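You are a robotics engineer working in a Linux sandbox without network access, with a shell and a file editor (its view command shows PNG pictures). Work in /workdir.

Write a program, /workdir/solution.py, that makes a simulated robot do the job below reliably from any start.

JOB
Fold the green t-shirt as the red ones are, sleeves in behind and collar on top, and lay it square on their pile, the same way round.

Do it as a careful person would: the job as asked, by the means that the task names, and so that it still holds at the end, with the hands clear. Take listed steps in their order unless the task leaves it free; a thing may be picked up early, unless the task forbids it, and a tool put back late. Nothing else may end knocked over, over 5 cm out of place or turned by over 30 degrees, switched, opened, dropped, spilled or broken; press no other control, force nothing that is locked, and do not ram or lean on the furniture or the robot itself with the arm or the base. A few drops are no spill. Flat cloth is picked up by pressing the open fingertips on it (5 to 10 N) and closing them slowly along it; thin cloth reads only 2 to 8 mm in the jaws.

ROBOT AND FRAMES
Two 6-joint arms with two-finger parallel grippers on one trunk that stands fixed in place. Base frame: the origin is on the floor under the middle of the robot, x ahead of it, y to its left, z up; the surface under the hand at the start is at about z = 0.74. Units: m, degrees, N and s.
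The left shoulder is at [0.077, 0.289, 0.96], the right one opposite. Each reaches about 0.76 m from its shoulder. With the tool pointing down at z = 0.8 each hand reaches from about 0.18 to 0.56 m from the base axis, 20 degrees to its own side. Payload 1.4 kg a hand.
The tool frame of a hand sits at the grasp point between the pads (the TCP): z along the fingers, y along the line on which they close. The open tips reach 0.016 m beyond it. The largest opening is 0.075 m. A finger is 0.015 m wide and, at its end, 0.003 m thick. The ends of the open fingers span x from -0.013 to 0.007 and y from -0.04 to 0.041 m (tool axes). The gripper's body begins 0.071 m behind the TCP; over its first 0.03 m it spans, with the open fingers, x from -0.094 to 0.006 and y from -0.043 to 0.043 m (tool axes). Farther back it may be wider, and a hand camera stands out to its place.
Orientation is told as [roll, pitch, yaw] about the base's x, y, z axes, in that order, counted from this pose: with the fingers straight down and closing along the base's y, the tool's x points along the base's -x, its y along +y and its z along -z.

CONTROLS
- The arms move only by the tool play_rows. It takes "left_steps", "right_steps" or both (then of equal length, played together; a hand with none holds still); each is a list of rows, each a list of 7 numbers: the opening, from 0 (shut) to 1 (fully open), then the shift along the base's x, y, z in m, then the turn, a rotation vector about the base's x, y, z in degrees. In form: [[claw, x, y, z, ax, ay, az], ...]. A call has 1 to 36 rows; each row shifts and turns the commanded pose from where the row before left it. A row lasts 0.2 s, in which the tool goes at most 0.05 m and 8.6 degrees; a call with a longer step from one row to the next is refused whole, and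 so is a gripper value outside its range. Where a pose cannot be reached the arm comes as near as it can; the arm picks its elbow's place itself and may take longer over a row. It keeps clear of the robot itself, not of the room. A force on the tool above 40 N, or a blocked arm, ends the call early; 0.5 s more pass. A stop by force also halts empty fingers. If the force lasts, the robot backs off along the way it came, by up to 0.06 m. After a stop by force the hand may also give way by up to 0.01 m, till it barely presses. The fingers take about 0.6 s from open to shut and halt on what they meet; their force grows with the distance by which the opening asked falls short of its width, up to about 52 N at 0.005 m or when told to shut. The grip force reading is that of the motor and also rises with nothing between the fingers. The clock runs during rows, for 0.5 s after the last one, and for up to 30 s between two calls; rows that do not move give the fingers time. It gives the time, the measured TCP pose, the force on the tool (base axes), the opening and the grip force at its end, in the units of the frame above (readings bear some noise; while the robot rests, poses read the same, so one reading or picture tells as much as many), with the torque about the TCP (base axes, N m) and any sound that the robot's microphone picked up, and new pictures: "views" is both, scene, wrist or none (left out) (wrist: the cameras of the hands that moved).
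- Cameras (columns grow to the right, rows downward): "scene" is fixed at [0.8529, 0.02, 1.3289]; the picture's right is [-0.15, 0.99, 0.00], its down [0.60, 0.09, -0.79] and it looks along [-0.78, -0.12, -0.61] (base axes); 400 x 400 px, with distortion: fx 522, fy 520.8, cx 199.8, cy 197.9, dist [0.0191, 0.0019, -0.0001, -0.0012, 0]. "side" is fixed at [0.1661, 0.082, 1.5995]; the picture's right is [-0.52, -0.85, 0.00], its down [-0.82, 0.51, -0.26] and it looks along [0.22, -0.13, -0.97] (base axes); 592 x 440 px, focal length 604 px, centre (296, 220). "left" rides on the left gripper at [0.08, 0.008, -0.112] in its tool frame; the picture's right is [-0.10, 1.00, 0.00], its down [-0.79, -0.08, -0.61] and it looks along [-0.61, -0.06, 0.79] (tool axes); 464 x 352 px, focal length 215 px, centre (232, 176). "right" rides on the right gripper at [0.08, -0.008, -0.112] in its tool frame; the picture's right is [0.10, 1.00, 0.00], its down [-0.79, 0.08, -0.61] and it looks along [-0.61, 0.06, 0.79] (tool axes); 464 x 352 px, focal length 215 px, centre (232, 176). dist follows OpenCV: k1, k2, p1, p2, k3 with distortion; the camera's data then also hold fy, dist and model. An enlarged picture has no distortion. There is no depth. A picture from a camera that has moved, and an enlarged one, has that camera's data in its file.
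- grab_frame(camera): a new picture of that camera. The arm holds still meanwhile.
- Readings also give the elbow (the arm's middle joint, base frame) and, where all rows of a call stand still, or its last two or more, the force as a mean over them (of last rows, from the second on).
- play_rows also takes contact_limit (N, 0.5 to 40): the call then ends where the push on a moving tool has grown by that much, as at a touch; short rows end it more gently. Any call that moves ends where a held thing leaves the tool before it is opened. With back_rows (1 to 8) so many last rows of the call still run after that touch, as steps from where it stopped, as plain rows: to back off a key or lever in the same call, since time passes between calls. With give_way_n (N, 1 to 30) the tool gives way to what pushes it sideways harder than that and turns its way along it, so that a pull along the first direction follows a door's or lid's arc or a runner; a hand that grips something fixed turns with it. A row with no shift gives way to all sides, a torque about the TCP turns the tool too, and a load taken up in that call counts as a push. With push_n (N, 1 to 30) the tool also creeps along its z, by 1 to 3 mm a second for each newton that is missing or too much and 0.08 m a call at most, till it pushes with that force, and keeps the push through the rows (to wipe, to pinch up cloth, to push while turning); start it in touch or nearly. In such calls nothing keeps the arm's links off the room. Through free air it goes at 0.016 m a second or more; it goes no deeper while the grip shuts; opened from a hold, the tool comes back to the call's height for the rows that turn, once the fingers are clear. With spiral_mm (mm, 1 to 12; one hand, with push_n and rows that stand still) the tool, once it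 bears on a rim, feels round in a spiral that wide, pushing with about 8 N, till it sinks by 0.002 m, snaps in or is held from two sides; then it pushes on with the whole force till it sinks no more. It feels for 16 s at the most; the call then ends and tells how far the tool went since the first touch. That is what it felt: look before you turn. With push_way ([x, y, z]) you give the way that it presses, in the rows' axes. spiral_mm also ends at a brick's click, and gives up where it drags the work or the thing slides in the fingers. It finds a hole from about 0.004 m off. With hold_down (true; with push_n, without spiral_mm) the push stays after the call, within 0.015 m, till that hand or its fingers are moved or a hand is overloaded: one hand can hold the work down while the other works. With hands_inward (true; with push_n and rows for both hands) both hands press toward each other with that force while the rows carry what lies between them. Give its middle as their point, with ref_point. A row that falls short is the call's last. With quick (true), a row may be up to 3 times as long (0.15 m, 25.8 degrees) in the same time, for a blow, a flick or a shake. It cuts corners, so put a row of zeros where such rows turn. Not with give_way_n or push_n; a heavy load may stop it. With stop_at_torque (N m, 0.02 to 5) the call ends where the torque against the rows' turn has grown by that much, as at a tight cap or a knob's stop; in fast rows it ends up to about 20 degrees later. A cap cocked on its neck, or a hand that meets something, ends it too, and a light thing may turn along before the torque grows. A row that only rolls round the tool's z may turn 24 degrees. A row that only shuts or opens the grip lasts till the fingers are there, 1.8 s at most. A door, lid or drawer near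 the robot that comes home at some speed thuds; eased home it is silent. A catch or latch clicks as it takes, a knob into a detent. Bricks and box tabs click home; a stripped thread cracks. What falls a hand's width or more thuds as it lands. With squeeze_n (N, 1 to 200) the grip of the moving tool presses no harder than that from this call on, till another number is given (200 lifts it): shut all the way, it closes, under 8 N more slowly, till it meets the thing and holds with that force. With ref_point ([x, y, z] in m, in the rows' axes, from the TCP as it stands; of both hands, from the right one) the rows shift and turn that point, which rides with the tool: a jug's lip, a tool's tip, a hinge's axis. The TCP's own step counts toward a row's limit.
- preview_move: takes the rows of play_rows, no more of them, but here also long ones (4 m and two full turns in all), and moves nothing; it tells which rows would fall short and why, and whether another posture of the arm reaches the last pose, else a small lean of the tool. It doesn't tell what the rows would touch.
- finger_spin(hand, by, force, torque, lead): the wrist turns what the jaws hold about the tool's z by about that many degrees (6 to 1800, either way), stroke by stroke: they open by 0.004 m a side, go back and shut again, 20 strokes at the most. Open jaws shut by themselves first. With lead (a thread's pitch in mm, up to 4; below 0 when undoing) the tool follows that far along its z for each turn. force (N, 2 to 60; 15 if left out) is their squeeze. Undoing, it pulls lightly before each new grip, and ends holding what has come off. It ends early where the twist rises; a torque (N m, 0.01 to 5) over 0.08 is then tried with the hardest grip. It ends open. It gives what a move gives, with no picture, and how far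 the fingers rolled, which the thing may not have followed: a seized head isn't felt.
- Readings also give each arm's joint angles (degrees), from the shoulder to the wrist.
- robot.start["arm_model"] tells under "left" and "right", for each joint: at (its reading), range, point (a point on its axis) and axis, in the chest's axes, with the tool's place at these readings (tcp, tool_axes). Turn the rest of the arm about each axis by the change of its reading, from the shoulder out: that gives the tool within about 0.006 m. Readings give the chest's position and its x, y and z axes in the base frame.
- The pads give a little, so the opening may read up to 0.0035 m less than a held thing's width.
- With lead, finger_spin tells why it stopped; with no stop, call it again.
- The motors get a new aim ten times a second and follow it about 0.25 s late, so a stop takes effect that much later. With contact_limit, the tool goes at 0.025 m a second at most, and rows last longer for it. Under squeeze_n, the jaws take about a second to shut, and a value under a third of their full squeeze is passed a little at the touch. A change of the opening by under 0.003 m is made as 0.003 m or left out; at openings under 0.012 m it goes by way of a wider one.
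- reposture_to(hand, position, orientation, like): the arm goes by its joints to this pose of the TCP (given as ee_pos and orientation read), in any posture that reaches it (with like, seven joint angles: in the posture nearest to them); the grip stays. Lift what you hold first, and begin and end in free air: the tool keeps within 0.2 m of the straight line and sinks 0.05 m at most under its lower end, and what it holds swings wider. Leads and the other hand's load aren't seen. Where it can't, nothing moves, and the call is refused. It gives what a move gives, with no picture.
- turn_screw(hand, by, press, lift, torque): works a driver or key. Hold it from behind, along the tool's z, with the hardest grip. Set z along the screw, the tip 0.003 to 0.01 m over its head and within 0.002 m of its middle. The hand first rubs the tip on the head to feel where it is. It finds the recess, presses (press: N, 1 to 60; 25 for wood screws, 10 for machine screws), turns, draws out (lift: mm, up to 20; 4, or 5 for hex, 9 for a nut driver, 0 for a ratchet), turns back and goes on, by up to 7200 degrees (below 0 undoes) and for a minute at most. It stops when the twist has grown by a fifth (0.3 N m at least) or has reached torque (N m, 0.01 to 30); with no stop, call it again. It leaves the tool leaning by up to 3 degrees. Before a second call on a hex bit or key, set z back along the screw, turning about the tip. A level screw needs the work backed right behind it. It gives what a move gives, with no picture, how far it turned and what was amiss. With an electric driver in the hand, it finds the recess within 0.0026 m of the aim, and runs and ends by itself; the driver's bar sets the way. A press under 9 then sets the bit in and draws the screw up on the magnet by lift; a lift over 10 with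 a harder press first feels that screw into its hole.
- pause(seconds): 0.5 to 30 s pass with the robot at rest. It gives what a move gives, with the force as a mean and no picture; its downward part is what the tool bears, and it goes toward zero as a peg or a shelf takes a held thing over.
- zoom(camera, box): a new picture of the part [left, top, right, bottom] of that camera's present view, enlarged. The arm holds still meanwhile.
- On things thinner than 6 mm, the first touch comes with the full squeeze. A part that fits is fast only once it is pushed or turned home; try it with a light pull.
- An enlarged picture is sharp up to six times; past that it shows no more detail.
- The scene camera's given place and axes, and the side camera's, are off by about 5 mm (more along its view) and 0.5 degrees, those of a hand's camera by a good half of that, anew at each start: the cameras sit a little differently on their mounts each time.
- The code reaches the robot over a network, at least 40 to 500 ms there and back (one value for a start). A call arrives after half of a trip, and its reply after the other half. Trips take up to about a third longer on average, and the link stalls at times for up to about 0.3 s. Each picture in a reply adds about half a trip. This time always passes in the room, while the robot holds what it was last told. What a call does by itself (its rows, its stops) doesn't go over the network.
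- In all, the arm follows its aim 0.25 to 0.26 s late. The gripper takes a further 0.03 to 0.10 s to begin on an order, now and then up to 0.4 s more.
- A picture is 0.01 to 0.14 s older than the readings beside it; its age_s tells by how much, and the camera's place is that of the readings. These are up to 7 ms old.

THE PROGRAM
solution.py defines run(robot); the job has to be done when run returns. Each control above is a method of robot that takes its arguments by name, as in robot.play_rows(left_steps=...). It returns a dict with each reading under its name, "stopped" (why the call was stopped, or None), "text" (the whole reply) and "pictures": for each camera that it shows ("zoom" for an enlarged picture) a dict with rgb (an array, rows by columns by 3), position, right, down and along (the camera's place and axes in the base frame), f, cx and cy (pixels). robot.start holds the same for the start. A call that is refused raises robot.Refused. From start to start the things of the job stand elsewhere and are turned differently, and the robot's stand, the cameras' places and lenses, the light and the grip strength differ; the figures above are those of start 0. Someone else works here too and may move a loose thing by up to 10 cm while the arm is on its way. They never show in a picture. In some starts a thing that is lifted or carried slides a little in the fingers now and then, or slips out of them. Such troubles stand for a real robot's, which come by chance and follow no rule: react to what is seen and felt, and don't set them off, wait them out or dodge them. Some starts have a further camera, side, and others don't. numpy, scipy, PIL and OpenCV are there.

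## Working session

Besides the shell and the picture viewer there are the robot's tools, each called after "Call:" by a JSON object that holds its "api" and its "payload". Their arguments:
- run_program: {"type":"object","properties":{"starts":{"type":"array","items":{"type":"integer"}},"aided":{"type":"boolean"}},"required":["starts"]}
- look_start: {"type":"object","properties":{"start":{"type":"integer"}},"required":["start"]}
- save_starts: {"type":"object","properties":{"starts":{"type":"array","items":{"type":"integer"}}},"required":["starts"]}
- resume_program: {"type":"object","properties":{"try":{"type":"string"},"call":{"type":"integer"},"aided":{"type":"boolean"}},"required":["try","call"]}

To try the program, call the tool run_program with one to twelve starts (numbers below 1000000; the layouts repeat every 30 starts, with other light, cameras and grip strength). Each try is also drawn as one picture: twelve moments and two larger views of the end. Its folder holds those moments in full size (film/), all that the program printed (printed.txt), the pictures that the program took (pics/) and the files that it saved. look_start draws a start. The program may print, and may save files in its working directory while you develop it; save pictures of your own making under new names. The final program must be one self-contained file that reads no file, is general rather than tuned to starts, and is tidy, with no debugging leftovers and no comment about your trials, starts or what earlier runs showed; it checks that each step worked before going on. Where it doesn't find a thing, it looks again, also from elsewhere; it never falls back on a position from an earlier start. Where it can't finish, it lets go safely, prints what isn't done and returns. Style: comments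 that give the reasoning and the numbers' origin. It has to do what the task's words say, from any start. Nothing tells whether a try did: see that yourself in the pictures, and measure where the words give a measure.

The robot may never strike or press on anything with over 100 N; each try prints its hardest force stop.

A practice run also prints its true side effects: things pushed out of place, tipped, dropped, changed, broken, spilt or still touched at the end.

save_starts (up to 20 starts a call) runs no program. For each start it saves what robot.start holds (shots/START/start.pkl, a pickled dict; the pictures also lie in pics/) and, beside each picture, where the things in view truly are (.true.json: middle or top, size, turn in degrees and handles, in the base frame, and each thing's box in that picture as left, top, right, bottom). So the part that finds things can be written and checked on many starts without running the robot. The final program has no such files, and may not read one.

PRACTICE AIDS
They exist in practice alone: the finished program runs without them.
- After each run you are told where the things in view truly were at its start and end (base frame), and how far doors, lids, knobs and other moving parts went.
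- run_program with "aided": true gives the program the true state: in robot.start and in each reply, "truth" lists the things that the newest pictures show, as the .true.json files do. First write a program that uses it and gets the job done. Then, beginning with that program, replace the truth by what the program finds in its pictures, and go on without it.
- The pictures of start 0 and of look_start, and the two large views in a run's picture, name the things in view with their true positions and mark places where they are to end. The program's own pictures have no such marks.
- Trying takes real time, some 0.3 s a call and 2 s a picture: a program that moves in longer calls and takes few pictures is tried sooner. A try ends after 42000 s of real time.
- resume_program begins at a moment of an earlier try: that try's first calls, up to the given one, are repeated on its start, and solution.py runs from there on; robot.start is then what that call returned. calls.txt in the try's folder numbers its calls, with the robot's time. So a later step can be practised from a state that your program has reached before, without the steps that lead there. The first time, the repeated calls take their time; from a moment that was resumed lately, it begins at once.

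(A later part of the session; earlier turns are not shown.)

```bash
cd /workdir && wc -l src/* && cat src/a_arm.py src/b_cal.py
```

```text
  158 src/a_arm.py
  238 src/b_cal.py
  221 src/c_rig.py
  155 src/d_see.py
   95 src/d_shirt.py
  250 src/e_work.py
  257 src/f_job.py
 1374 total
import itertools
import math
import re

import cv2
import numpy as np
from scipy.ndimage import gaussian_filter1d
from scipy.spatial.transform import Rotation

TABLE = 0.74        # height of the table top, as the task gives it
HANDS = ("left", "right")
SIDE = {"left": 1, "right": -1}
OTHER = {"left": "right", "right": "left"}


class Trouble(Exception):
    """A step did not work; the text says which."""


# ---------------------------------------------------------------- geometry

def rx(deg):
    c, s = math.cos(math.radians(deg)), math.sin(math.radians(deg))
    return np.array([[1, 0, 0], [0, c, -s], [0, s, c]])


def ry(deg):
    c, s = math.cos(math.radians(deg)), math.sin(math.radians(deg))
    return np.array([[c, 0, s], [0, 1, 0], [-s, 0, c]])


def rz(deg):
    c, s = math.cos(math.radians(deg)), math.sin(math.radians(deg))
    return np.array([[c, -s, 0], [s, c, 0], [0, 0, 1]])


def turned(points, deg):
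    """Points in the plane, turned about the origin."""
    return np.asarray(points, float) @ rz(deg)[:2, :2].T


def heading(v):
    return math.degrees(math.atan2(v[1], v[0]))


def way(deg):
    return turned([1, 0], deg)


def wrap(deg, period=360):
    return (deg + period / 2) % period - period / 2


def norm(v):
    return np.linalg.norm(v, axis=-1)


def unit(v):
    return v / (norm(v)[..., None] + 1e-12)


def at(xy, z):
    return np.array([xy[0], xy[1], z])


# ---------------------------------------------------------------- the arms
# Link sizes and joint ranges are those of robot.start["arm_model"], with its
# empty third joint left out. Both arms are alike but for the joints' signs.

LOW = np.array([-148, -88, 2, -88, 2, -118])
HIGH = np.array([173, 118, 175, 88, 178, 118])
UPPER_ARM = 0.264
FOREARM = np.array([0.245, 0, 0.06])
WRIST = 0.074
TOOL = np.array([0.044, 0, 0.1663])     # from the wrist's centre to the TCP
FLANGE = np.array([[0, 0, 1], [0, 1, 0], [-1, 0, 0]])
TIP = np.array([-0.003, 0, 0.016])      # from the TCP to the middle of the fingertips
CAMERA = np.array([0.08, 0, -0.112])    # from the TCP to the hand's camera
DOWN = np.diag([-1, 1, -1])             # tool axes with the fingers straight down
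SHOULDER = {hand: np.array([0.06, 0.3 * SIDE[hand], 0.96]) for hand in HANDS}


def chain(hand, q):
    """Shoulder, elbow, both wrist joints and TCP, and the tool's axes."""
    R = rz(-SIDE[hand] * q[0])
    shoulder = SHOULDER[hand] + 0.02 * R[:, 0]
    R = R @ ry(q[1])
    elbow = shoulder + UPPER_ARM * R[:, 2]
    R = R @ ry(q[2] - 90)
    wrist = elbow + R @ FOREARM
    R = R @ ry(q[3])
    centre = wrist + WRIST * R[:, 0]
    R = R @ rz(SIDE[hand] * (q[4] - 90)) @ rx(-SIDE[hand] * q[5]) @ FLANGE
    return np.array([shoulder, elbow, wrist, centre, centre + R @ TOOL]), R


def forward(hand, q):
    joints, R = chain(hand, q)
    return joints[-1], R


def inverse(hand, p, R):
    """Joint angles (elbow up) for a tool pose; None where the arm is too short."""
    w = p - R @ TOOL - SHOULDER[hand]
    azimuth = heading(w)
    M = rz(-azimuth) @ R @ FLANGE.T
    pitch = (math.atan2(-M[2, 0], M[0, 0]) + math.pi / 2) % math.tau - math.pi / 2
    out = math.hypot(w[0], w[1]) - 0.02 - WRIST * math.cos(pitch)
    up = w[2] + WRIST * math.sin(pitch)
    d, fore = math.hypot(out, up), math.hypot(*FOREARM)
    if not 0.03 < d < UPPER_ARM + fore:
        return None
    lift = math.atan2(out, up) - math.acos((UPPER_ARM**2 + d * d - fore**2) / (2 * UPPER_ARM * d))
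    bend = math.acos((d * d - UPPER_ARM**2 - fore**2) / (2 * UPPER_ARM * fore))
    bend += math.atan2(FOREARM[2], FOREARM[0])
    s = SIDE[hand]
    return np.degrees([-s * math.radians(azimuth), lift, bend, pitch - lift - bend + math.pi / 2,
                       math.pi / 2 + s * math.asin(max(-1, min(1, M[1, 0]))),
                       -s * math.atan2(-M[1, 2], M[1, 1])])


def lever(hand, q):
    """How hard the arm's own weight turns each joint, about 1 at full stretch."""
    (shoulder, elbow, wrist, _, tcp), R = chain(hand, q)
    out = rz(-SIDE[hand] * q[0])[:, 0]
    mass = tcp - R @ [0.044, 0, 0.09]
    return np.array([0, (mass + 0.5 * elbow - 1.5 * shoulder) @ out / 0.5, (mass - elbow) @ out / 0.3,
                     (mass - wrist) @ out / 0.15, math.cos(math.radians(q[4])), 0])


# Balls (tool axes, radius) round the fingers, the housing and the camera.
GRIPPER_BALLS = np.array([
    [0, 0, 0.01, 0.025], [0, 0.035, -0.045, 0.028], [0, -0.035, -0.045, 0.028], [-0.044, 0, -0.11, 0.05],
    [-0.005, 0.05, -0.1, 0.027], [-0.005, -0.05, -0.1, 0.027], [-0.09, 0.055, -0.1, 0.027],
    [-0.09, -0.055, -0.1, 0.027], [0.085, 0, -0.12, 0.03]])


def body(hand, q):
    """Balls (centres, radii) that cover the gripper, the wrist and the arm back to the shoulder."""
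    (shoulder, elbow, wrist, centre, tcp), R = chain(hand, q)
    return (np.vstack([tcp + GRIPPER_BALLS[:, :3] @ R.T, centre, np.linspace(wrist, elbow, 5), np.linspace(elbow, shoulder, 5)[1:]]),
            np.r_[GRIPPER_BALLS[:, 3], [0.05] * 10])


def gap(postures):
    """The least distance between the two arms."""
    (a, a_radii), (b, b_radii) = (body(hand, postures[hand]) for hand in HANDS)
    return (norm(a[:, None] - b) - a_radii[:, None] - b_radii).min()


def strain(hand, q, force):
    """How far beyond q the motors must aim for the fingertips to push with `force`.
    The joints are springs: 80 N m a radian in the arm, 10 in the wrist."""
    def tip(q):
        p, R = forward(hand, q)
        return p + R @ TIP
    travel = np.array([tip(q + step) - tip(q) for step in np.eye(6) * 0.01]) / math.radians(0.01)
    return np.degrees(travel @ force / [80, 80, 80, 10, 10, 10])


# ---------------------------------------------------------------- pictures

class Grid:
    """A raster on the table, seen from above with the robot at the bottom."""

    def __init__(self, centre, half, step):
        self.corner, self.step = np.asarray(centre, float)[:2] + half, step
        rows, cols = np.round(2 * np.broadcast_to(half, 2) / step).astype(int)
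        self.shape = (rows, cols)
        self.xy = self.to_xy(np.dstack(np.meshgrid(np.arange(cols), np.arange(rows)))).astype(np.float32)

    def to_xy(self, px):
        return self.corner - np.asarray(px, float)[..., ::-1] * self.step

    def to_px(self, xy):
        return ((self.corner - np.asarray(xy, float)[..., :2]) / self.step)[..., ::-1]

    def look_up(self, image, xy):
        px = np.round(self.to_px(xy)).astype(int)
        return image[px[..., 1].clip(0, self.shape[0] - 1), px[..., 0].clip(0, self.shape[1] - 1)]

    def fill(self, polygon):
        mask = np.zeros(self.shape, np.uint8)
        return cv2.fillPoly(mask, [np.round(self.to_px(polygon) * 8).astype(np.int32)], 1, shift=3)


class View:
    """One picture with its camera. R and C (axes and place) are set by Calibration.place."""

    # Outline of the half open gripper in its own camera's picture, with some 8 px to spare.
    GRIPPER = np.array([[196, 140], [268, 140], [325, 225], [372, 255], [385, 352], [80, 352], [92, 255], [140, 225]])

    def __init__(self, camera, picture, q=None):
        self.camera, self.q, self.rgb = camera, q, picture["rgb"]
        self.K = np.array([[picture["f"], 0, picture["cx"] - 0.5],
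                           [0, picture.get("fy", picture["f"]), picture["cy"] - 0.5], [0, 0, 1]])
        if "dist" in picture:
            self.rgb = cv2.undistort(self.rgb, self.K, np.array(picture["dist"], float))
        self.R = self.read_R = np.array([picture["right"], picture["down"], picture["along"]]).T
        self.C = self.read_C = np.array(picture["position"])
        self.free = np.full(self.rgb.shape[:2], 255, np.uint8)
        if q is not None:
            cv2.fillPoly(self.free, [self.GRIPPER], 0)

    def hide(self, centres, radii):
        """Leaves out the parts of the picture that balls cover."""
        u, v = np.meshgrid(*(np.arange(2, side, 4) for side in self.free.shape[::-1]))
        rays = unit(np.dstack([u, v, np.ones_like(u)]) @ np.linalg.inv(self.K).T @ self.R.T)
        along = (rays @ (centres - self.C).T).clip(0)
        covered = (norm(centres - self.C)**2 - along**2 < (radii + 0.015)**2).any(2)
        self.free[cv2.resize(covered.astype(np.uint8), self.free.shape[::-1]) > 0] = 0

    def warp(self, image, grid, z=TABLE):
        """The image laid onto the level plane at height z."""
        x, y = grid.corner - self.C[:2]
        A = np.array([[0, -grid.step, x], [-grid.step, 0, y], [0, 0, z - self.C[2]]])
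        return cv2.warpPerspective(image, self.K @ self.R.T @ A, grid.shape[::-1],
                                   flags=cv2.INTER_LINEAR | cv2.WARP_INVERSE_MAP)

    def slant(self, grid):
        """Tangent of the angle between each cell's line of sight and the vertical."""
        return np.hypot(grid.xy[..., 0] - self.C[0], grid.xy[..., 1] - self.C[1]) / (self.C[2] - TABLE)

    def sees(self, grid, slant, z=TABLE):
        ahead = (grid.xy - self.C[:2]) @ self.R[:2, 2] + (z - self.C[2]) * self.R[2, 2] > 0
        return ahead & (self.warp(self.free, grid, z) > 250) & (self.slant(grid) < slant)

    def rays(self, xy):
        """Directions to points on the table, in the camera's axes."""
        return unit((np.c_[xy, np.full(len(xy), TABLE)] - self.C) @ self.R)

    def project(self, points):
        h = (np.asarray(points) - self.C) @ self.R @ self.K.T
        return h[..., :2] / h[..., 2:]


def chroma(rgb):
    """Log green/red and green/blue, which shade leaves alone, and log brightness."""
    r, g, b = np.moveaxis(np.log(cv2.GaussianBlur(rgb, (0, 0), 0.7).astype(np.float32) + 3), -1, 0)
    return g - r, g - b, g


# ---------------------------------------------------------------- calibration

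class Calibration:
    """Where the hands and cameras truly are, from how the pictures fit together.

    The joints read some degrees off, which is a few centimetres at the table.
    The unknowns x are found by Gauss-Newton steps so that lines of sight to
    the same feature meet and the wood's grain lies on the table's plane.
    """

    # Expected spread of the unknowns (degrees, m), after the task's figures.
    # Each arm: six joint offsets, its camera's turn and shift, its own shift.
    ARM = [0.8, 1, 1, 2.5, 1.5, 3] + [0.35] * 3 + [0.002] * 3 + [0.006] * 3
    FIXED = [0.5] * 3 + [0.005] * 3
    SPREAD = np.array(ARM * 2 + FIXED * 2 + [0.4] * 4)
    FIRST = {"left": 0, "right": 15, "scene": 30, "side": 36}
    SAG = 0.5                                   # degrees a joint gives at full stretch, to begin with
    HOME = np.array([30, 35, 85, 60, 90, 30])   # a posture in the middle of the work

    def __init__(self):
        self.x = np.zeros(len(self.SPREAD))

    def offset(self, hand, q):
        """What has to be added to the joints' readings."""
        first = self.FIRST[hand]
        return self.x[first:first + 6] + np.r_[0, self.SAG + self.x[42:], 0] * lever(hand, q)

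    def shift(self, hand):
        """The arm's shift as a whole. The TCP reads nearly right in mid-work whatever
        the joints' offsets are, so the shift is expected to make up for them there."""
        first = self.FIRST[hand]
        drift = forward(hand, self.HOME + self.x[first:first + 6])[0] - forward(hand, self.HOME)[0]
        return self.x[first + 12:first + 15] - drift

    def place(self, view):
        first = self.FIRST[view.camera] + (0 if view.q is None else 6)
        turn = Rotation.from_rotvec(self.x[first:first + 3], degrees=True).as_matrix()
        move = self.x[first + 3:first + 6]
        if view.q is None:
            view.R, view.C = turn @ view.read_R, view.read_C + move
        else:
            p0, R0 = forward(view.camera, view.q)
            p, R = forward(view.camera, view.q + self.offset(view.camera, view.q))
            view.R = R @ turn @ R0.T @ view.read_R
            view.C = p + self.shift(view.camera) + R @ (R0.T @ (view.read_C - p0) + move)
        return view

    def jacobian(self, view):
        """The camera's turn and shift for one spread of each unknown."""
        x, first = self.x.copy(), self.FIRST[view.camera]
        R, C = self.place(view).R, view.C
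        J = np.zeros((6, len(x)))
        for k in range(first, first + 6) if view.q is None else [*range(first, first + 15), 42, 43, 44, 45]:
            self.x = x.copy()
            self.x[k] += 0.01 * self.SPREAD[k]
            D = self.place(view).R @ R.T
            J[:, k] = np.r_[D[2, 1], D[0, 2], D[1, 0], view.C - C] / 0.01
        self.x = x
        self.place(view)
        return J

    def fit(self, views):
        """Returns how many pairs of sight lines meet within 3 mm."""
        matches = match_features([self.place(view) for view in views])
        for step, slack in enumerate([0.01, 0.006, 0.004, 0.003, 0.002, 0.002] + [0.0015] * 4):
            J = np.array([self.jacobian(view) for view in views])
            H, g, gaps = sight_line_terms(views, J, matches, slack)
            if step >= 7:   # the grain repeats every few cm, so it only helps from close by
                H, g = (a + b for a, b in zip((H, g), grain_terms(views, J)))
            self.x = self.x - np.linalg.solve(H + np.eye(len(g)), g + self.x / self.SPREAD) * self.SPREAD
        for view in views:
            self.place(view)
        return int((np.abs(gaps) < 0.003).sum())


def match_features(views):
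    """Rows of (view, view, ray, ray) for features seen twice. They are described in
    the top view, where they keep their size and turn from picture to picture."""
    grid = Grid((0.45, 0), (0.55, 0.9), 0.002)
    sift = cv2.SIFT_create(contrastThreshold=0.006, edgeThreshold=12)
    found = []
    for index, view in enumerate(views):
        seen = cv2.erode(view.sees(grid, 1.5).astype(np.uint8), np.ones((15, 15)))
        x, y, w, h = cv2.boundingRect(seen)
        if min(w, h) < 30:
            continue
        grey = np.log(view.warp(view.rgb, grid)[y:y + h, x:x + w].mean(2, dtype=np.float32) + 8)
        grey = cv2.GaussianBlur(grey, (0, 0), 1) - cv2.blur(grey, (61, 61))
        grey = (grey * 150 + 128).clip(0, 255).astype(np.uint8)
        upright = {key.pt: cv2.KeyPoint(*key.pt, key.size, 0, key.response, key.octave)
                   for key in sift.detect(grey, seen[y:y + h, x:x + w])}
        if len(upright) >= 5:
            keys, looks = sift.compute(grey, list(upright.values()))
            found.append((index, grid.to_xy(np.array([key.pt for key in keys]) + (x, y)), looks))
    rows = [np.zeros((0, 8))]
    for (i, a, looks_a), (j, b, looks_b) in itertools.combinations(found, 2):
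        unlike = np.sqrt(np.abs((looks_a**2).sum(1)[:, None] + (looks_b**2).sum(1) - 2 * looks_a @ looks_b.T))
        unlike[norm(a[:, None] - b) > 0.08] = 600       # farther apart than the readings can err
        partner = unlike.argmin(1)
        best, second = np.partition(unlike, 1, axis=1)[:, :2].T
        good = (best < 0.78 * second) & (best < 230) & (unlike.argmin(0)[partner] == np.arange(len(a)))
        if good.sum() >= 4:
            rows.append(np.c_[np.tile([i, j], (good.sum(), 1)),
                              views[i].rays(a[good]), views[j].rays(b[partner[good]])])
    return np.concatenate(rows)


def sight_line_terms(views, J, matches, slack):
    """Normal equations for the gaps between matched sight lines (Cauchy weights)."""
    R, C = np.array([v.R for v in views]), np.array([v.C for v in views])
    i, j = matches[:, :2].T.astype(int)
    a, b = np.einsum("nij,nj->ni", R[i], matches[:, 2:5]), np.einsum("nij,nj->ni", R[j], matches[:, 5:])
    sine, across, base = norm(np.cross(a, b)) + 1e-9, unit(np.cross(a, b)), C[j] - C[i]
    to_a = a * ((np.cross(base, b) * across).sum(1) / sine)[:, None]
    to_b = b * ((np.cross(base, a) * across).sum(1) / sine)[:, None]
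    gaps = (base * across).sum(1)
    slopes = (np.einsum("ni,nik->nk", np.c_[np.cross(to_b, across), across], J[j])
              - np.einsum("ni,nik->nk", np.c_[np.cross(to_a, across), across], J[i]))
    on_table = np.abs(C[i, 2] + to_a[:, 2] - TABLE - 0.03) < 0.07 + 5 * slack
    weight = (sine > 0.08) * on_table / (1 + (gaps / slack)**2) / 0.003**2
    return slopes.T @ (slopes * weight[:, None]), slopes.T @ (weight * gaps), gaps


def grain_terms(views, J):
    """Normal equations for how each view's wood grain differs from the mean of all."""
    grid = Grid((0.5, 0), (0.5, 0.9), 0.004)
    xy = grid.xy[::2, ::2].reshape(-1, 2)
    count, mean, samples = np.full((len(xy), 1), 1e-9), np.zeros((len(xy), 3)), []
    for view, J_view in zip(views, J):
        wood = view.sees(grid, 1.3) & (view.warp(colours(view)[..., 2], grid) > 0.98)
        cells = np.flatnonzero(cv2.erode(wood.astype(np.uint8), np.ones((13, 13)))[::2, ::2])
        if len(cells) < 100:
            continue
        grain = view.warp(np.log(view.rgb[..., 2] + np.float32(3)), grid)    # blue shows the grain best
        grain = cv2.GaussianBlur(grain, (0, 0), 1.3) - cv2.GaussianBlur(grain, (0, 0), 3.5)
        grain = np.dstack([grain, *np.gradient(grain, -grid.step)])[::2, ::2].reshape(-1, 3)[cells]
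        grain /= grain[:, 0].std()
        samples.append((view, J_view, cells, grain[:, 0]))
        count[cells] += 1
        mean[cells] += grain
    mean /= count
    slopes, mean_slopes = [], np.zeros((len(xy), J.shape[2]))
    for view, J_view, cells, _ in samples:
        sight, rise = np.c_[xy[cells], np.full(len(cells), TABLE)] - view.C, mean[cells, 1:]
        normal = np.c_[rise, -(rise * sight[:, :2]).sum(1) / sight[:, 2]]
        slopes.append(-np.c_[np.cross(sight, normal), normal] @ J_view)
        mean_slopes[cells] += slopes[-1] / count[cells]
    H, g = np.zeros((J.shape[2],) * 2), np.zeros(J.shape[2])
    for (_, _, cells, value), slope in zip(samples, slopes):
        miss, slope = value - mean[cells, 0], slope - mean_slopes[cells]
        weight = 0.3 / (1 + (miss / 0.5)**2)    # low, as neighbouring cells err together
        H += slope.T @ (slope * weight[:, None])
        g += slope.T @ (weight * miss)
    return H, g
```

```bash
cd /workdir && cat src/c_rig.py src/d_see.py src/d_shirt.py
```

```text
# ---------------------------------------------------------------- moving

# The platform that bears the arms: its front, top and half width, and how far each ball
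# of `body` must keep from it. These are the bounds at which preview_move objects.
PLATFORM = np.array([0.175, 0.93, 0.45])
PLATFORM_MARGINS = np.array([0.025, 0, 0, 0.072, 0, 0, 0, 0, 0.016, 0.072, 0.05, 0.05, 0.05, 0])
WRIST_TURN = 105    # the last joint's range, less what its offset may take
CLEAR = 0.03        # the gap between the arms below which the robot may refuse to go on
PARKED = np.array([-5, -5, 95, 80, 90, 0], float)      # high, drawn in, before its own shoulder


def stance(yaw, lean):
    """Tool axes for fingers closing across `yaw`, their tips swung toward `lean` by its length in degrees."""
    return Rotation.from_rotvec([lean[1], -lean[0], 0], degrees=True).as_matrix() @ rz(yaw) @ DOWN


class Rig:
    """The robot with its calibration. Postures (q) are joint readings;
    poses are the true place of the fingertips and the tool's true axes."""

    def __init__(self, robot):
        self.robot, self.reply = robot, robot.start
        self.calibration = Calibration()
        self.shift = {hand: np.zeros(3) for hand in HANDS}
        self.aim = {hand: self.posture(hand) for hand in HANDS}     # what the motors were last told
        self.doubt = 0                                              # how far off that may be
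        self.grip = {hand: float(self.width(hand) > 0.02) for hand in HANDS}
        self.walls = []     # pairs of a point on the wall and its normal into the room

    def posture(self, hand):
        return np.delete(self.reply[hand + "_joint angles"], 2)

    def width(self, hand):
        return self.reply[hand + "_gripper_width"]

    def holds(self, hand):
        """Shut fingers read 0 with nothing between them, and 1 mm or more with a single hem."""
        return self.grip[hand] == 0 and self.width(hand) > 0.0006

    def pose(self, hand, q=None):
        q = self.posture(hand) if q is None else q
        p, R = forward(hand, q + self.calibration.offset(hand, q))
        return p + R @ TIP + self.shift[hand], R

    def tip(self, hand, q=None):
        return self.pose(hand, q)[0]

    def allowed(self, hand, q):
        """Inside the joints' ranges, short of the straight elbow (where small steps
        swing the joints), off the robot's own platform and the table, and 3 cm off the walls."""
        if (q < LOW + 2.5).any() or (q > HIGH - 2.5).any() or q[2] < 33:
            return False
        centres, radii = body(hand, q)
        beyond = (np.c_[centres[:, 0], centres[:, 2], np.abs(centres[:, 1])] - PLATFORM)[:len(PLATFORM_MARGINS)]
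        beyond[8, 1] += 0.06    # the camera is let closer to the platform's top
        if (norm(beyond.clip(0)) + beyond.max(1).clip(None, 0) < PLATFORM_MARGINS).any():
            return False
        if (centres[3:, 2] - radii[3:]).min() < min(TABLE, centres[0, 2]):
            return False
        return all(((centres[:, :2] - point) @ normal - radii).min() > 0.03 for point, normal in self.walls)

    def solve(self, hand, p, R):
        """The posture for a true pose, or None."""
        q = inverse(hand, p - R @ TIP - self.shift[hand], R)
        if q is None:
            return None
        q = q - self.calibration.offset(hand, q)
        return q if self.allowed(hand, q) else None

    def least_tilt(self, hand, p, axes, least, most):
        """The least tilt for which `axes(tilt)` can be had at p, with its posture."""
        step = 8
        for tilt in np.r_[np.arange(least, most, step), most]:
            q = self.solve(hand, p, axes(tilt))
            if q is not None:
                while tilt > least and step > 1:
                    step /= 2
                    less = self.solve(hand, p, axes(tilt - step))
                    tilt, q = (tilt, q) if less is None else (tilt - step, less)
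                return tilt, q
        return None, None

    def reach(self, hand, p, yaw, lean=(0, 0)):
        """A posture for carrying, or None. `yaw` and `lean` are kept as far as the arm allows:
        far off the tips have to swing outward, and close to the robot inward."""
        out = heading(p - SHOULDER[hand])
        yaw = out + np.clip(yaw - out, -WRIST_TURN, WRIST_TURN)
        for share, most in itertools.product((1, 0.6, 0) if any(lean) else (0,), (110, -30)):
            swing = way(out) * np.sign(most)
            q = self.least_tilt(hand, p, lambda tilt: stance(yaw, np.multiply(lean, share) + tilt * swing), 0, abs(most))[1]
            if q is not None:
                return q
        return None

    def calibrate(self, views):
        count = self.calibration.fit(views)
        self.shift = {hand: self.calibration.shift(hand) for hand in HANDS}
        return count

    def view(self, camera):
        """A picture is older than the readings beside it, so it only counts once they have stopped changing."""
        for _ in range(4):
            before = np.array([self.posture(hand) for hand in HANDS])
            self.reply = self.robot.grab_frame(camera=camera)
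            if np.abs(before - [self.posture(hand) for hand in HANDS]).max() < 0.15:
                break
            trace("moving", camera, before - [self.posture(hand) for hand in HANDS])
        view = self.calibration.place(View(camera, self.reply["pictures"][camera], self.posture(camera) if camera in HANDS else None))
        for hand in set(HANDS) - {camera}:
            view.hide(*body(hand, self.posture(hand)))
        return view

    def rows(self, hand, postures, grips):
        poses = [forward(hand, q) for q in (self.aim[hand], *postures)]
        return [[float(grip), *(p1 - p0).tolist(), *Rotation.from_matrix(R1 @ R0.T).as_rotvec(degrees=True).tolist()]
                for (p0, R0), (p1, R1), grip in zip(poses, poses[1:], grips)]

    def play(self, postures, grips=None):
        """Plays one row for each posture (hand -> list). Rows are steps, so one that falls short
        leaves the aim that much in doubt; past 12 mm in all, going on could end in a blow.
        A hand that has lost its cloth goes on; one that has met something does not."""
        count, first = len(next(iter(postures.values()))), 0
        grips = {hand: np.broadcast_to((grips or {}).get(hand, self.grip[hand]), count) for hand in postures}
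        while first < count:
            last = min(first + 36, count)
            steps = {hand + "_steps": self.rows(hand, postures[hand][first:last], grips[hand][first:last]) for hand in postures}
            rows = np.vstack(list(steps.values()))
            length = max(norm(rows[:, 1:4]).max() / 0.0495, norm(rows[:, 4:]).max() / 8.5)
            if length > 3:
                raise Trouble("a step is too long")
            self.reply = self.robot.play_rows(quick=bool(length > 1), **steps)
            text, stopped = self.reply["text"], self.reply["stopped"]
            cut = re.search(r"(?:out of reach|stopped).*?row (\d+)", text)
            first = first + max(1, int(cut[1])) if cut else last
            self.doubt += sum(float(short) + 0.002 for short in re.findall(r"short by ([\d.]+) m", text))
            for hand in postures:
                self.aim[hand] = self.posture(hand) if stopped else postures[hand][first - 1]
                self.grip[hand] = float(grips[hand][first - 1])
            if re.search("force|blocked", str(stopped)) or self.doubt > 0.012:
                raise Trouble("an arm was held up on its way")

    def reset(self, postures):
        """Sends the arms to postures outright and not in steps, so that their aim is known again."""
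        for hand, q in postures.items():
            p, R = forward(hand, q)
            self.reply = self.robot.reposture_to(hand=hand, position=p.tolist(), like=np.insert(q, 2, 0).tolist(),
                                                 orientation=Rotation.from_matrix(R @ DOWN).as_euler("xyz", degrees=True).tolist())
            self.aim[hand] = self.posture(hand) if self.reply["stopped"] else q
            trace("reset", hand, self.posture(hand) - q)
        self.doubt = 0

    def shove(self, rises, grip=None):
        """Moves hands (hand -> m) straight up or down, from wherever they are."""
        count = max(3, math.ceil(max(map(abs, rises.values())) / 0.02))
        self.grip.update({} if grip is None else dict.fromkeys(rises, grip))
        self.reply = self.robot.play_rows(**{hand + "_steps": [[self.grip[hand], 0, 0, float(rise) / count, 0, 0, 0]] * count
                                             for hand, rise in rises.items()})

    def lag(self, hand):
        """How far the fingertips are from where they were told to be."""
        return self.tip(hand, self.aim[hand]) - self.tip(hand)

    def spaced(self, routes, speed):
        """Routes (hand -> equally many postures) cut into rows at about `speed` m/s.
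        The joints go straight from posture to posture, so they stay in their ranges."""
        if any(q is None for route in routes.values() for q in route):
            raise Trouble("a place on the way is out of reach")
        routes = {hand: np.array([self.aim[hand], *route]) for hand, route in routes.items()}
        knots = np.arange(len(next(iter(routes.values()))))
        fine = np.linspace(0, knots[-1], 4 * knots[-1] + 1)
        rows = np.full(len(fine) - 1, 1e-4)
        for hand, route in routes.items():
            poses = [forward(hand, q) for q in np.array([np.interp(fine, knots, joint) for joint in route.T]).T]
            tips = np.array([p + R @ TIP for p, R in poses]) + self.shift[hand]
            shift, sinks = norm(np.diff(tips, axis=0)), -np.diff(tips[:, 2])
            # The last centimetres above the table go slowly, since a touch at over 3 cm/s is a knock.
            rows = np.maximum(rows, sinks / (0.2 * (0.03 + 3 * (tips[1:, 2] - TABLE - 0.005).clip(0))))
            turns = Rotation.from_matrix([R for _, R in poses])
            turn = np.degrees((turns[1:] * turns[:-1].inv()).magnitude())
            rows = np.maximum(rows, np.maximum(shift / (0.2 * speed), turn / min(20, max(8, 45 * speed))))
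        clock = np.r_[0, np.cumsum(rows)]
        stops = np.interp(np.linspace(0, clock[-1], math.ceil(clock[-1]) + 1)[1:], clock, fine)
        return {hand: list(np.array([np.interp(stops, knots, joint) for joint in route.T]).T)
                for hand, route in routes.items()}

    def move(self, routes, speed=0.24, grips=None, rest=0):
        self.play({hand: path + path[-1:] * rest for hand, path in self.spaced(routes, speed).items()}, grips)

    def keep_apart(self, routes, start=None):
        """Whether the arms keep clear of each other along the routes."""
        count = len(next(iter(routes.values())))
        start = dict(self.aim, **(start or {}))
        left, right = (np.array([start[hand], *routes.get(hand, [start[hand]] * count)]) for hand in HANDS)
        least = min(CLEAR, gap(start))
        for k in range(count):
            parts = math.ceil(np.abs(np.r_[left[k + 1] - left[k], right[k + 1] - right[k]]).max() / 12)
            for share in np.linspace(0, 1, parts + 1)[1:]:
                if gap({"left": left[k] + share * (left[k + 1] - left[k]),
                        "right": right[k] + share * (right[k + 1] - right[k])}) < least - 1e-6:
                    return False
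        return True

    def travel(self, goals, grips=None, rest=0):
        """Takes empty hands to postures: straight, one after the other, or by way of parking."""
        if self.doubt and not any(self.holds(hand) for hand in HANDS):
            self.reset(dict(self.aim))
        goals = dict(self.aim, **goals)
        ways = {}
        for hand, goal in goals.items():
            here, halfway = self.aim[hand], [(self.aim[hand] + goal) / 2]
            ways[hand] = [halfway + [goal], [goal, goal], [here, goal]] + [[PARKED, goal]] * (not self.holds(hand))
        for picks in sorted(itertools.product(*(range(len(ways[hand])) for hand in HANDS)), key=sum):
            routes = {hand: ways[hand][pick] for hand, pick in zip(HANDS, picks)}
            routes = {hand: route for hand, route in routes.items() if np.abs(np.array(route) - self.aim[hand]).max() > 0}
            if not routes:
                return
            if self.keep_apart(routes):
                return self.move(routes, 0.45, grips, rest)
        raise Trouble("the arms are in each other's way")


# ---------------------------------------------------------------- seeing

def disc(radius):
    return cv2.getStructuringElement(cv2.MORPH_ELLIPSE, (2 * round(radius) + 1,) * 2)


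def colours(view):
    """Green cloth, red cloth, wood and white print. The bounds lie midway between the
    log green/red of red cloth (-0.9), of wood (-0.25) and of green cloth (0.4)."""
    green_red, green_blue, light = chroma(view.rgb)
    green = (green_red > 0.05) & (green_blue > 0.16)
    red = (green_red < -0.58) & (green_blue < 0.25)
    wood = (green_red > -0.55) & (green_red <= 0.05) & (green_blue > 0.24) & (light > 3.6)
    white = (green_red > -0.3) & (green_blue < 0.16) & (light > 4.6)
    return np.dstack([green, red, wood, white]).astype(np.float32)


def patch(mask, grid, gap):
    """The largest piece of a mask, with gaps and holes (the print) closed."""
    mask = cv2.morphologyEx(mask.astype(np.uint8), cv2.MORPH_OPEN, disc(1))
    mask = cv2.morphologyEx(mask, cv2.MORPH_CLOSE, disc(gap / 2 / grid.step))
    contours, _ = cv2.findContours(mask, cv2.RETR_EXTERNAL, cv2.CHAIN_APPROX_NONE)
    if not contours:
        return mask > 0, np.zeros((0, 2))
    contour = max(contours, key=cv2.contourArea)
    return cv2.fillPoly(np.zeros_like(mask), [contour], 1) > 0, grid.to_xy(contour[:, 0])


def even_outline(outline, step=0.005):
    """An outline smoothed and in even steps, with its outward normals."""
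    closed = np.vstack([outline, outline[:1]])
    along = np.r_[0, np.cumsum(norm(np.diff(closed, axis=0)))]
    stops = np.arange(0, along[-1], step)
    points = gaussian_filter1d(np.c_[[np.interp(stops, along, x) for x in closed.T]].T, 0.8, axis=0, mode="wrap")
    normals = turned(unit(np.roll(points, -2, 0) - np.roll(points, 2, 0)), 90)
    return points, normals * np.sign(((points - points.mean(0)) * normals).sum())


class TopView:
    """Several pictures laid onto one level plane. Steep and near ones count most, as they
    misplace raised cloth least. Colours that are none of the known ones don't count."""

    def __init__(self, views, grid, z=TABLE + 0.003, slant=1.7):
        self.grid, self.z = grid, z
        votes, total = np.zeros(grid.shape + (4,), np.float32), np.zeros(grid.shape, np.float32)
        for view in views:
            weight = view.sees(grid, slant, z) / ((0.2 + view.slant(grid)**2) * (view.C[2] - z))**2
            votes += view.warp(colours(view), grid, z) * weight[..., None]
            total += weight
        known = votes[..., :3].sum(2)
        self.seen = total > 0
        self.green, self.red, self.wood = np.moveaxis(votes[..., :3] > 0.5 * known[..., None] + 1e-6, -1, 0)
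        self.white = votes[..., 3] > 0.5 * total + 1e-6
        rim = cv2.dilate(self.green.astype(np.uint8), disc(0.012 / grid.step)) > 0
        self.shirt, self.outline = patch(self.green | self.white & rim, grid, 0.008)
        self.area = self.shirt.sum() * grid.step**2
        self.printed = (cv2.erode(self.shirt.astype(np.uint8), disc(0.012 / grid.step)) > 0) & (self.white | self.wood)
        self.rim, self.normals = even_outline(self.outline) if self.area > 0.001 else np.zeros((2, 0, 2))

    def unseen(self):
        """Points just outside the shirt's outline that no picture shows."""
        beyond = self.rim + 0.012 * self.normals
        return beyond[~self.grid.look_up(self.seen, beyond)]

    def inward(self, tip):
        """The direction from a point of the outline into the cloth, and how much of the
        ground round that point is cloth: a half at an edge, a quarter at a corner."""
        cloth = self.grid.xy[self.shirt]
        near = cloth[norm(cloth - tip) < 0.045]
        return unit(near.mean(0) - tip), len(near) * self.grid.step**2 / (math.pi * 0.045**2)

    def drift(self, view, xy):
        """How far from here a close view shows the cloth round xy, and what share
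        of that neighbourhood still differs once this shift is allowed for."""
        near, wide = Grid(xy, 0.07, 0.002), Grid(xy, 0.11, 0.002)
        green, red, wood, _ = np.moveaxis(view.warp(colours(view), near, self.z), -1, 0)
        heed = view.sees(near, 2, self.z) * np.exp(-(norm(near.xy - xy) / 0.045)**2)
        heed = heed / (heed.sum() + 1)
        expected = cv2.GaussianBlur(self.grid.look_up(self.shirt, wide.xy).astype(np.float32), (0, 0), 1)
        differs = (heed * green).sum() + cv2.matchTemplate(expected, np.float32(heed * (red + wood - green)), cv2.TM_CCORR)
        shifts = Grid((0, 0), 0.04, 0.002).to_xy(np.dstack(np.meshgrid(np.arange(41), np.arange(41)))) * -1
        best = np.unravel_index((differs + 0.8 * norm(shifts)).argmin(), differs.shape)
        return shifts[best], differs[best]


class Box:
    """A rectangle on the table; `size` is along `yaw` and across it."""

    def __init__(self, centre, yaw, size):
        self.centre, self.yaw, self.size = np.asarray(centre, float), yaw, np.asarray(size, float)

    def local(self, xy):
        return turned(np.asarray(xy)[..., :2] - self.centre, -self.yaw)

    def world(self, uv):
        return turned(uv, self.yaw) + self.centre

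    def depth(self, xy):
        """How far inside the points lie; below 0 outside."""
        return (self.size / 2 - np.abs(self.local(xy))).min(-1)

    def corners(self):
        return self.world(np.array([[1, 1], [1, -1], [-1, -1], [-1, 1]]) * self.size / 2)


def best_run(values):
    """First and last-plus-one index of the stretch with the greatest sum, and that sum."""
    total = np.r_[0, np.cumsum(values)]
    gain = total - np.minimum.accumulate(total)
    end = int(gain.argmax())
    return int(total[:end + 1].argmin()), end, gain[end]


def find_table(views):
    """The rectangle on which nearly all views agree to see wood or cloth. The floor has
    a like colour, but lies lower, so that the views disagree about it."""
    grid = Grid((0.5, 0), 1.1, 0.008)
    votes, total = np.zeros(grid.shape, np.float32), np.zeros(grid.shape, np.float32)
    for view in views:
        seen = view.sees(grid, 3)
        votes += view.warp(colours(view)[..., :3].sum(2), grid) * seen
        total += seen
    score = cv2.morphologyEx(votes / (total + 0.01), cv2.MORPH_CLOSE, disc(3)) - 0.85
    middle, found = (np.array(grid.shape) - 1) / 2, []
    for yaw in range(-45, 45):
        upright = cv2.warpAffine(score, cv2.getRotationMatrix2D(middle, -yaw, 1), grid.shape, borderValue=-1)
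        left, right, _ = best_run(np.maximum(upright, -0.03).sum(0))
        for _ in range(2):
            top, bottom, _ = best_run(upright[:, left:right].sum(1))
            left, right, gain = best_run(upright[top:bottom].sum(0))
        centre = (middle - np.array([top + bottom - 1, left + right - 1]) / 2) * grid.step
        found.append((gain, yaw, centre, np.array([bottom - top, right - left]) * grid.step))
    _, yaw, centre, size = max(found, key=lambda fit: fit[0])
    return Box(grid.to_xy(middle) + turned(centre, yaw), yaw, size)


def find_pile(views, grid, z):
    """The red pile as a Box whose yaw points to the collars, or None."""
    top = TopView(views, grid, z, 2.5)
    mask, outline = patch(top.red, grid, 0.03)
    if mask.sum() * grid.step**2 < 0.02:
        return None
    _, size, angle = cv2.minAreaRect(outline.astype(np.float32))
    pile = Box(outline.mean(0), angle + 90 * (size[1] > size[0]), (0, 0))
    # The outermost hundredth on each side is left out, as rounded corners and fringes lie there.
    low, high = np.percentile(pile.local(grid.xy[mask]), [1, 99], axis=0)
    pile = Box(pile.world((low + high) / 2), pile.yaw, (high - low) / 0.98)
    # The print is on the chest, below the collar, and runs on round the fold.
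    printed = pile.local(grid.xy[(pile.depth(grid.xy) > 0.012) & mask & ~top.red])
    if len(printed) and printed[:, 0].mean() > 0:
        pile.yaw += 180
    pile.yaw = wrap(pile.yaw)
    return pile


# ---------------------------------------------------------------- the shirt's shape
# The flat shirt, as measured in top views: u runs from the hem to the collar, v to the side.

HEM_CORNER = np.array([0, 0.152])
ARMPIT = np.array([0.252, 0.155])
CUFF = np.array([0.25, 0.198])
SLEEVE_TIP = np.array([0.335, 0.236])
SHOULDER_SEAM = np.array([0.392, 0.13])
COLLAR_TIP = np.array([0.428, 0.048])
NECK = np.array([0.412, 0])
PRINT = np.array([0.25, 0])
HALF_OUTLINE = [("hem", np.zeros(2)), ("side", HEM_CORNER), ("sleeve", ARMPIT), ("sleeve", CUFF), ("sleeve", SLEEVE_TIP),
                ("shoulder", SHOULDER_SEAM), ("neck", COLLAR_TIP), (None, NECK)]
FLAT = np.array([p for _, p in HALF_OUTLINE] + [p * [1, -1] for _, p in HALF_OUTLINE[-2:0:-1]])


def flat_rim():
    """Points 1 cm apart round the flat shirt, their outward normals and what they belong to."""
    points, normals, parts = [], [], []
    for side in (1, -1):
        for (part, a), (_, b) in zip(HALF_OUTLINE, HALF_OUTLINE[1:]):
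            count = round(norm(b - a) / 0.01)
            points += [(a + (b - a) * (k + 0.5) / count) * [1, side] for k in range(count)]
            normals += [turned(unit(b - a), 90) * [1, side]] * count
            parts += [part + "+-"[side < 0]] * count
    return np.array(points), np.array(normals), np.array(parts)


RIM, RIM_NORMALS, RIM_PARTS = flat_rim()


class Lie(Box):
    """A way in which the flat shirt may lie, fitted to as much of an outline as it explains.
    With `about`, a place on the shirt, only the rim near that place counts."""

    def __init__(self, centre, yaw, top, about=None):
        super().__init__(centre, yaw, (0, 0))
        self.top = top
        heed = np.ones(len(RIM)) if about is None else np.exp(-(norm(RIM - about) / 0.13)**2)
        for slack in (0.028, 0.021, 0.017, 0.014, 0.014, 0.014):
            rim, out = self.world(RIM), turned(RIM_NORMALS, self.yaw)
            apart = norm(rim[:, None] - top.rim) + 0.04 * (1 - out @ top.normals.T)
            self.fits = np.exp(-(apart.min(1) / slack)**2)
            pivot = heed @ rim / heed.sum()
            slopes = np.c_[out, (turned(rim - pivot, 90) * out).sum(1)]
            misses = ((top.rim[apart.argmin(1)] - rim) * out).sum(1)
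            step = np.linalg.solve(slopes.T @ (slopes * (heed * self.fits)[:, None]) + np.diag([0.3, 0.3, 0.01]),
                                   slopes.T @ (misses * heed * self.fits))
            self.centre = pivot + step[:2] + turned(self.centre - pivot, math.degrees(step[2]))
            self.yaw = wrap(self.yaw + math.degrees(step[2]))
        self.share = heed @ self.fits / heed.sum()
        # The length of rim that is found, less a charge for cloth outside the shirt's shape.
        beyond = (top.shirt & (top.grid.fill(self.world(FLAT)) == 0)).sum() * top.grid.step**2
        self.merit = 0.01 * self.fits.sum() - 12 * beyond

    def near(self, place):
        return Lie(self.centre, self.yaw, self.top, place)

    def shows(self, *parts):
        """How much of these parts' rim is found in the outline, from 0 to 1."""
        return self.fits[np.isin(RIM_PARTS, parts)].mean()

    def corner(self, place, outward, within):
        """The outline's outermost point near a corner of the shirt, or None."""
        rim = self.local(self.top.rim)
        near = np.flatnonzero(norm(rim - place) < within)
        return self.top.rim[near[(rim[near] @ outward).argmax()]] if len(near) else None

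    def hem_corner(self, side):
        return self.corner(HEM_CORNER * [1, side], [-1, 0.6 * side], 0.09)

    def sleeve_tip(self, side):
        return self.corner(SLEEVE_TIP * [1, side], [0.5, side], 0.1)

    def print_shows(self):
        """The area of print on the chest."""
        return (np.abs(self.local(self.top.grid.xy[self.top.printed]) - PRINT) < 0.11).all(1).sum() * self.top.grid.step**2


def find_lies(top):
    """The likely ways in which the shirt lies, best first. Each pair of a rim point and an
    outline point that face the same way votes for a place; the best are then refined."""
    points, normals = top.rim, top.normals
    corner, found = points.mean(0) - 0.6, []
    for yaw in range(0, 360, 6):
        i, j = np.nonzero(turned(RIM_NORMALS, yaw) @ normals.T > 0.94)
        cells = ((points[j] - turned(RIM[i], yaw) - corner) / 0.008).astype(int).clip(0, 149)
        votes = np.bincount(cells[:, 0] * 150 + cells[:, 1], minlength=150**2).reshape(150, 150)
        votes = cv2.GaussianBlur(votes.astype(np.float32), (0, 0), 1)
        found.append((votes.max(), corner + 0.008 * (np.array(divmod(votes.argmax(), 150)) + 0.5), yaw))
    peaks = [fit for k, fit in enumerate(found) if fit[0] >= max(found[k - 1][0], found[(k + 1) % 60][0])]
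    lies = [Lie(centre, yaw, top) for _, centre, yaw in sorted(peaks, key=lambda fit: -fit[0])[:10]]
    return sorted(lies, key=lambda lie: -lie.merit)
```

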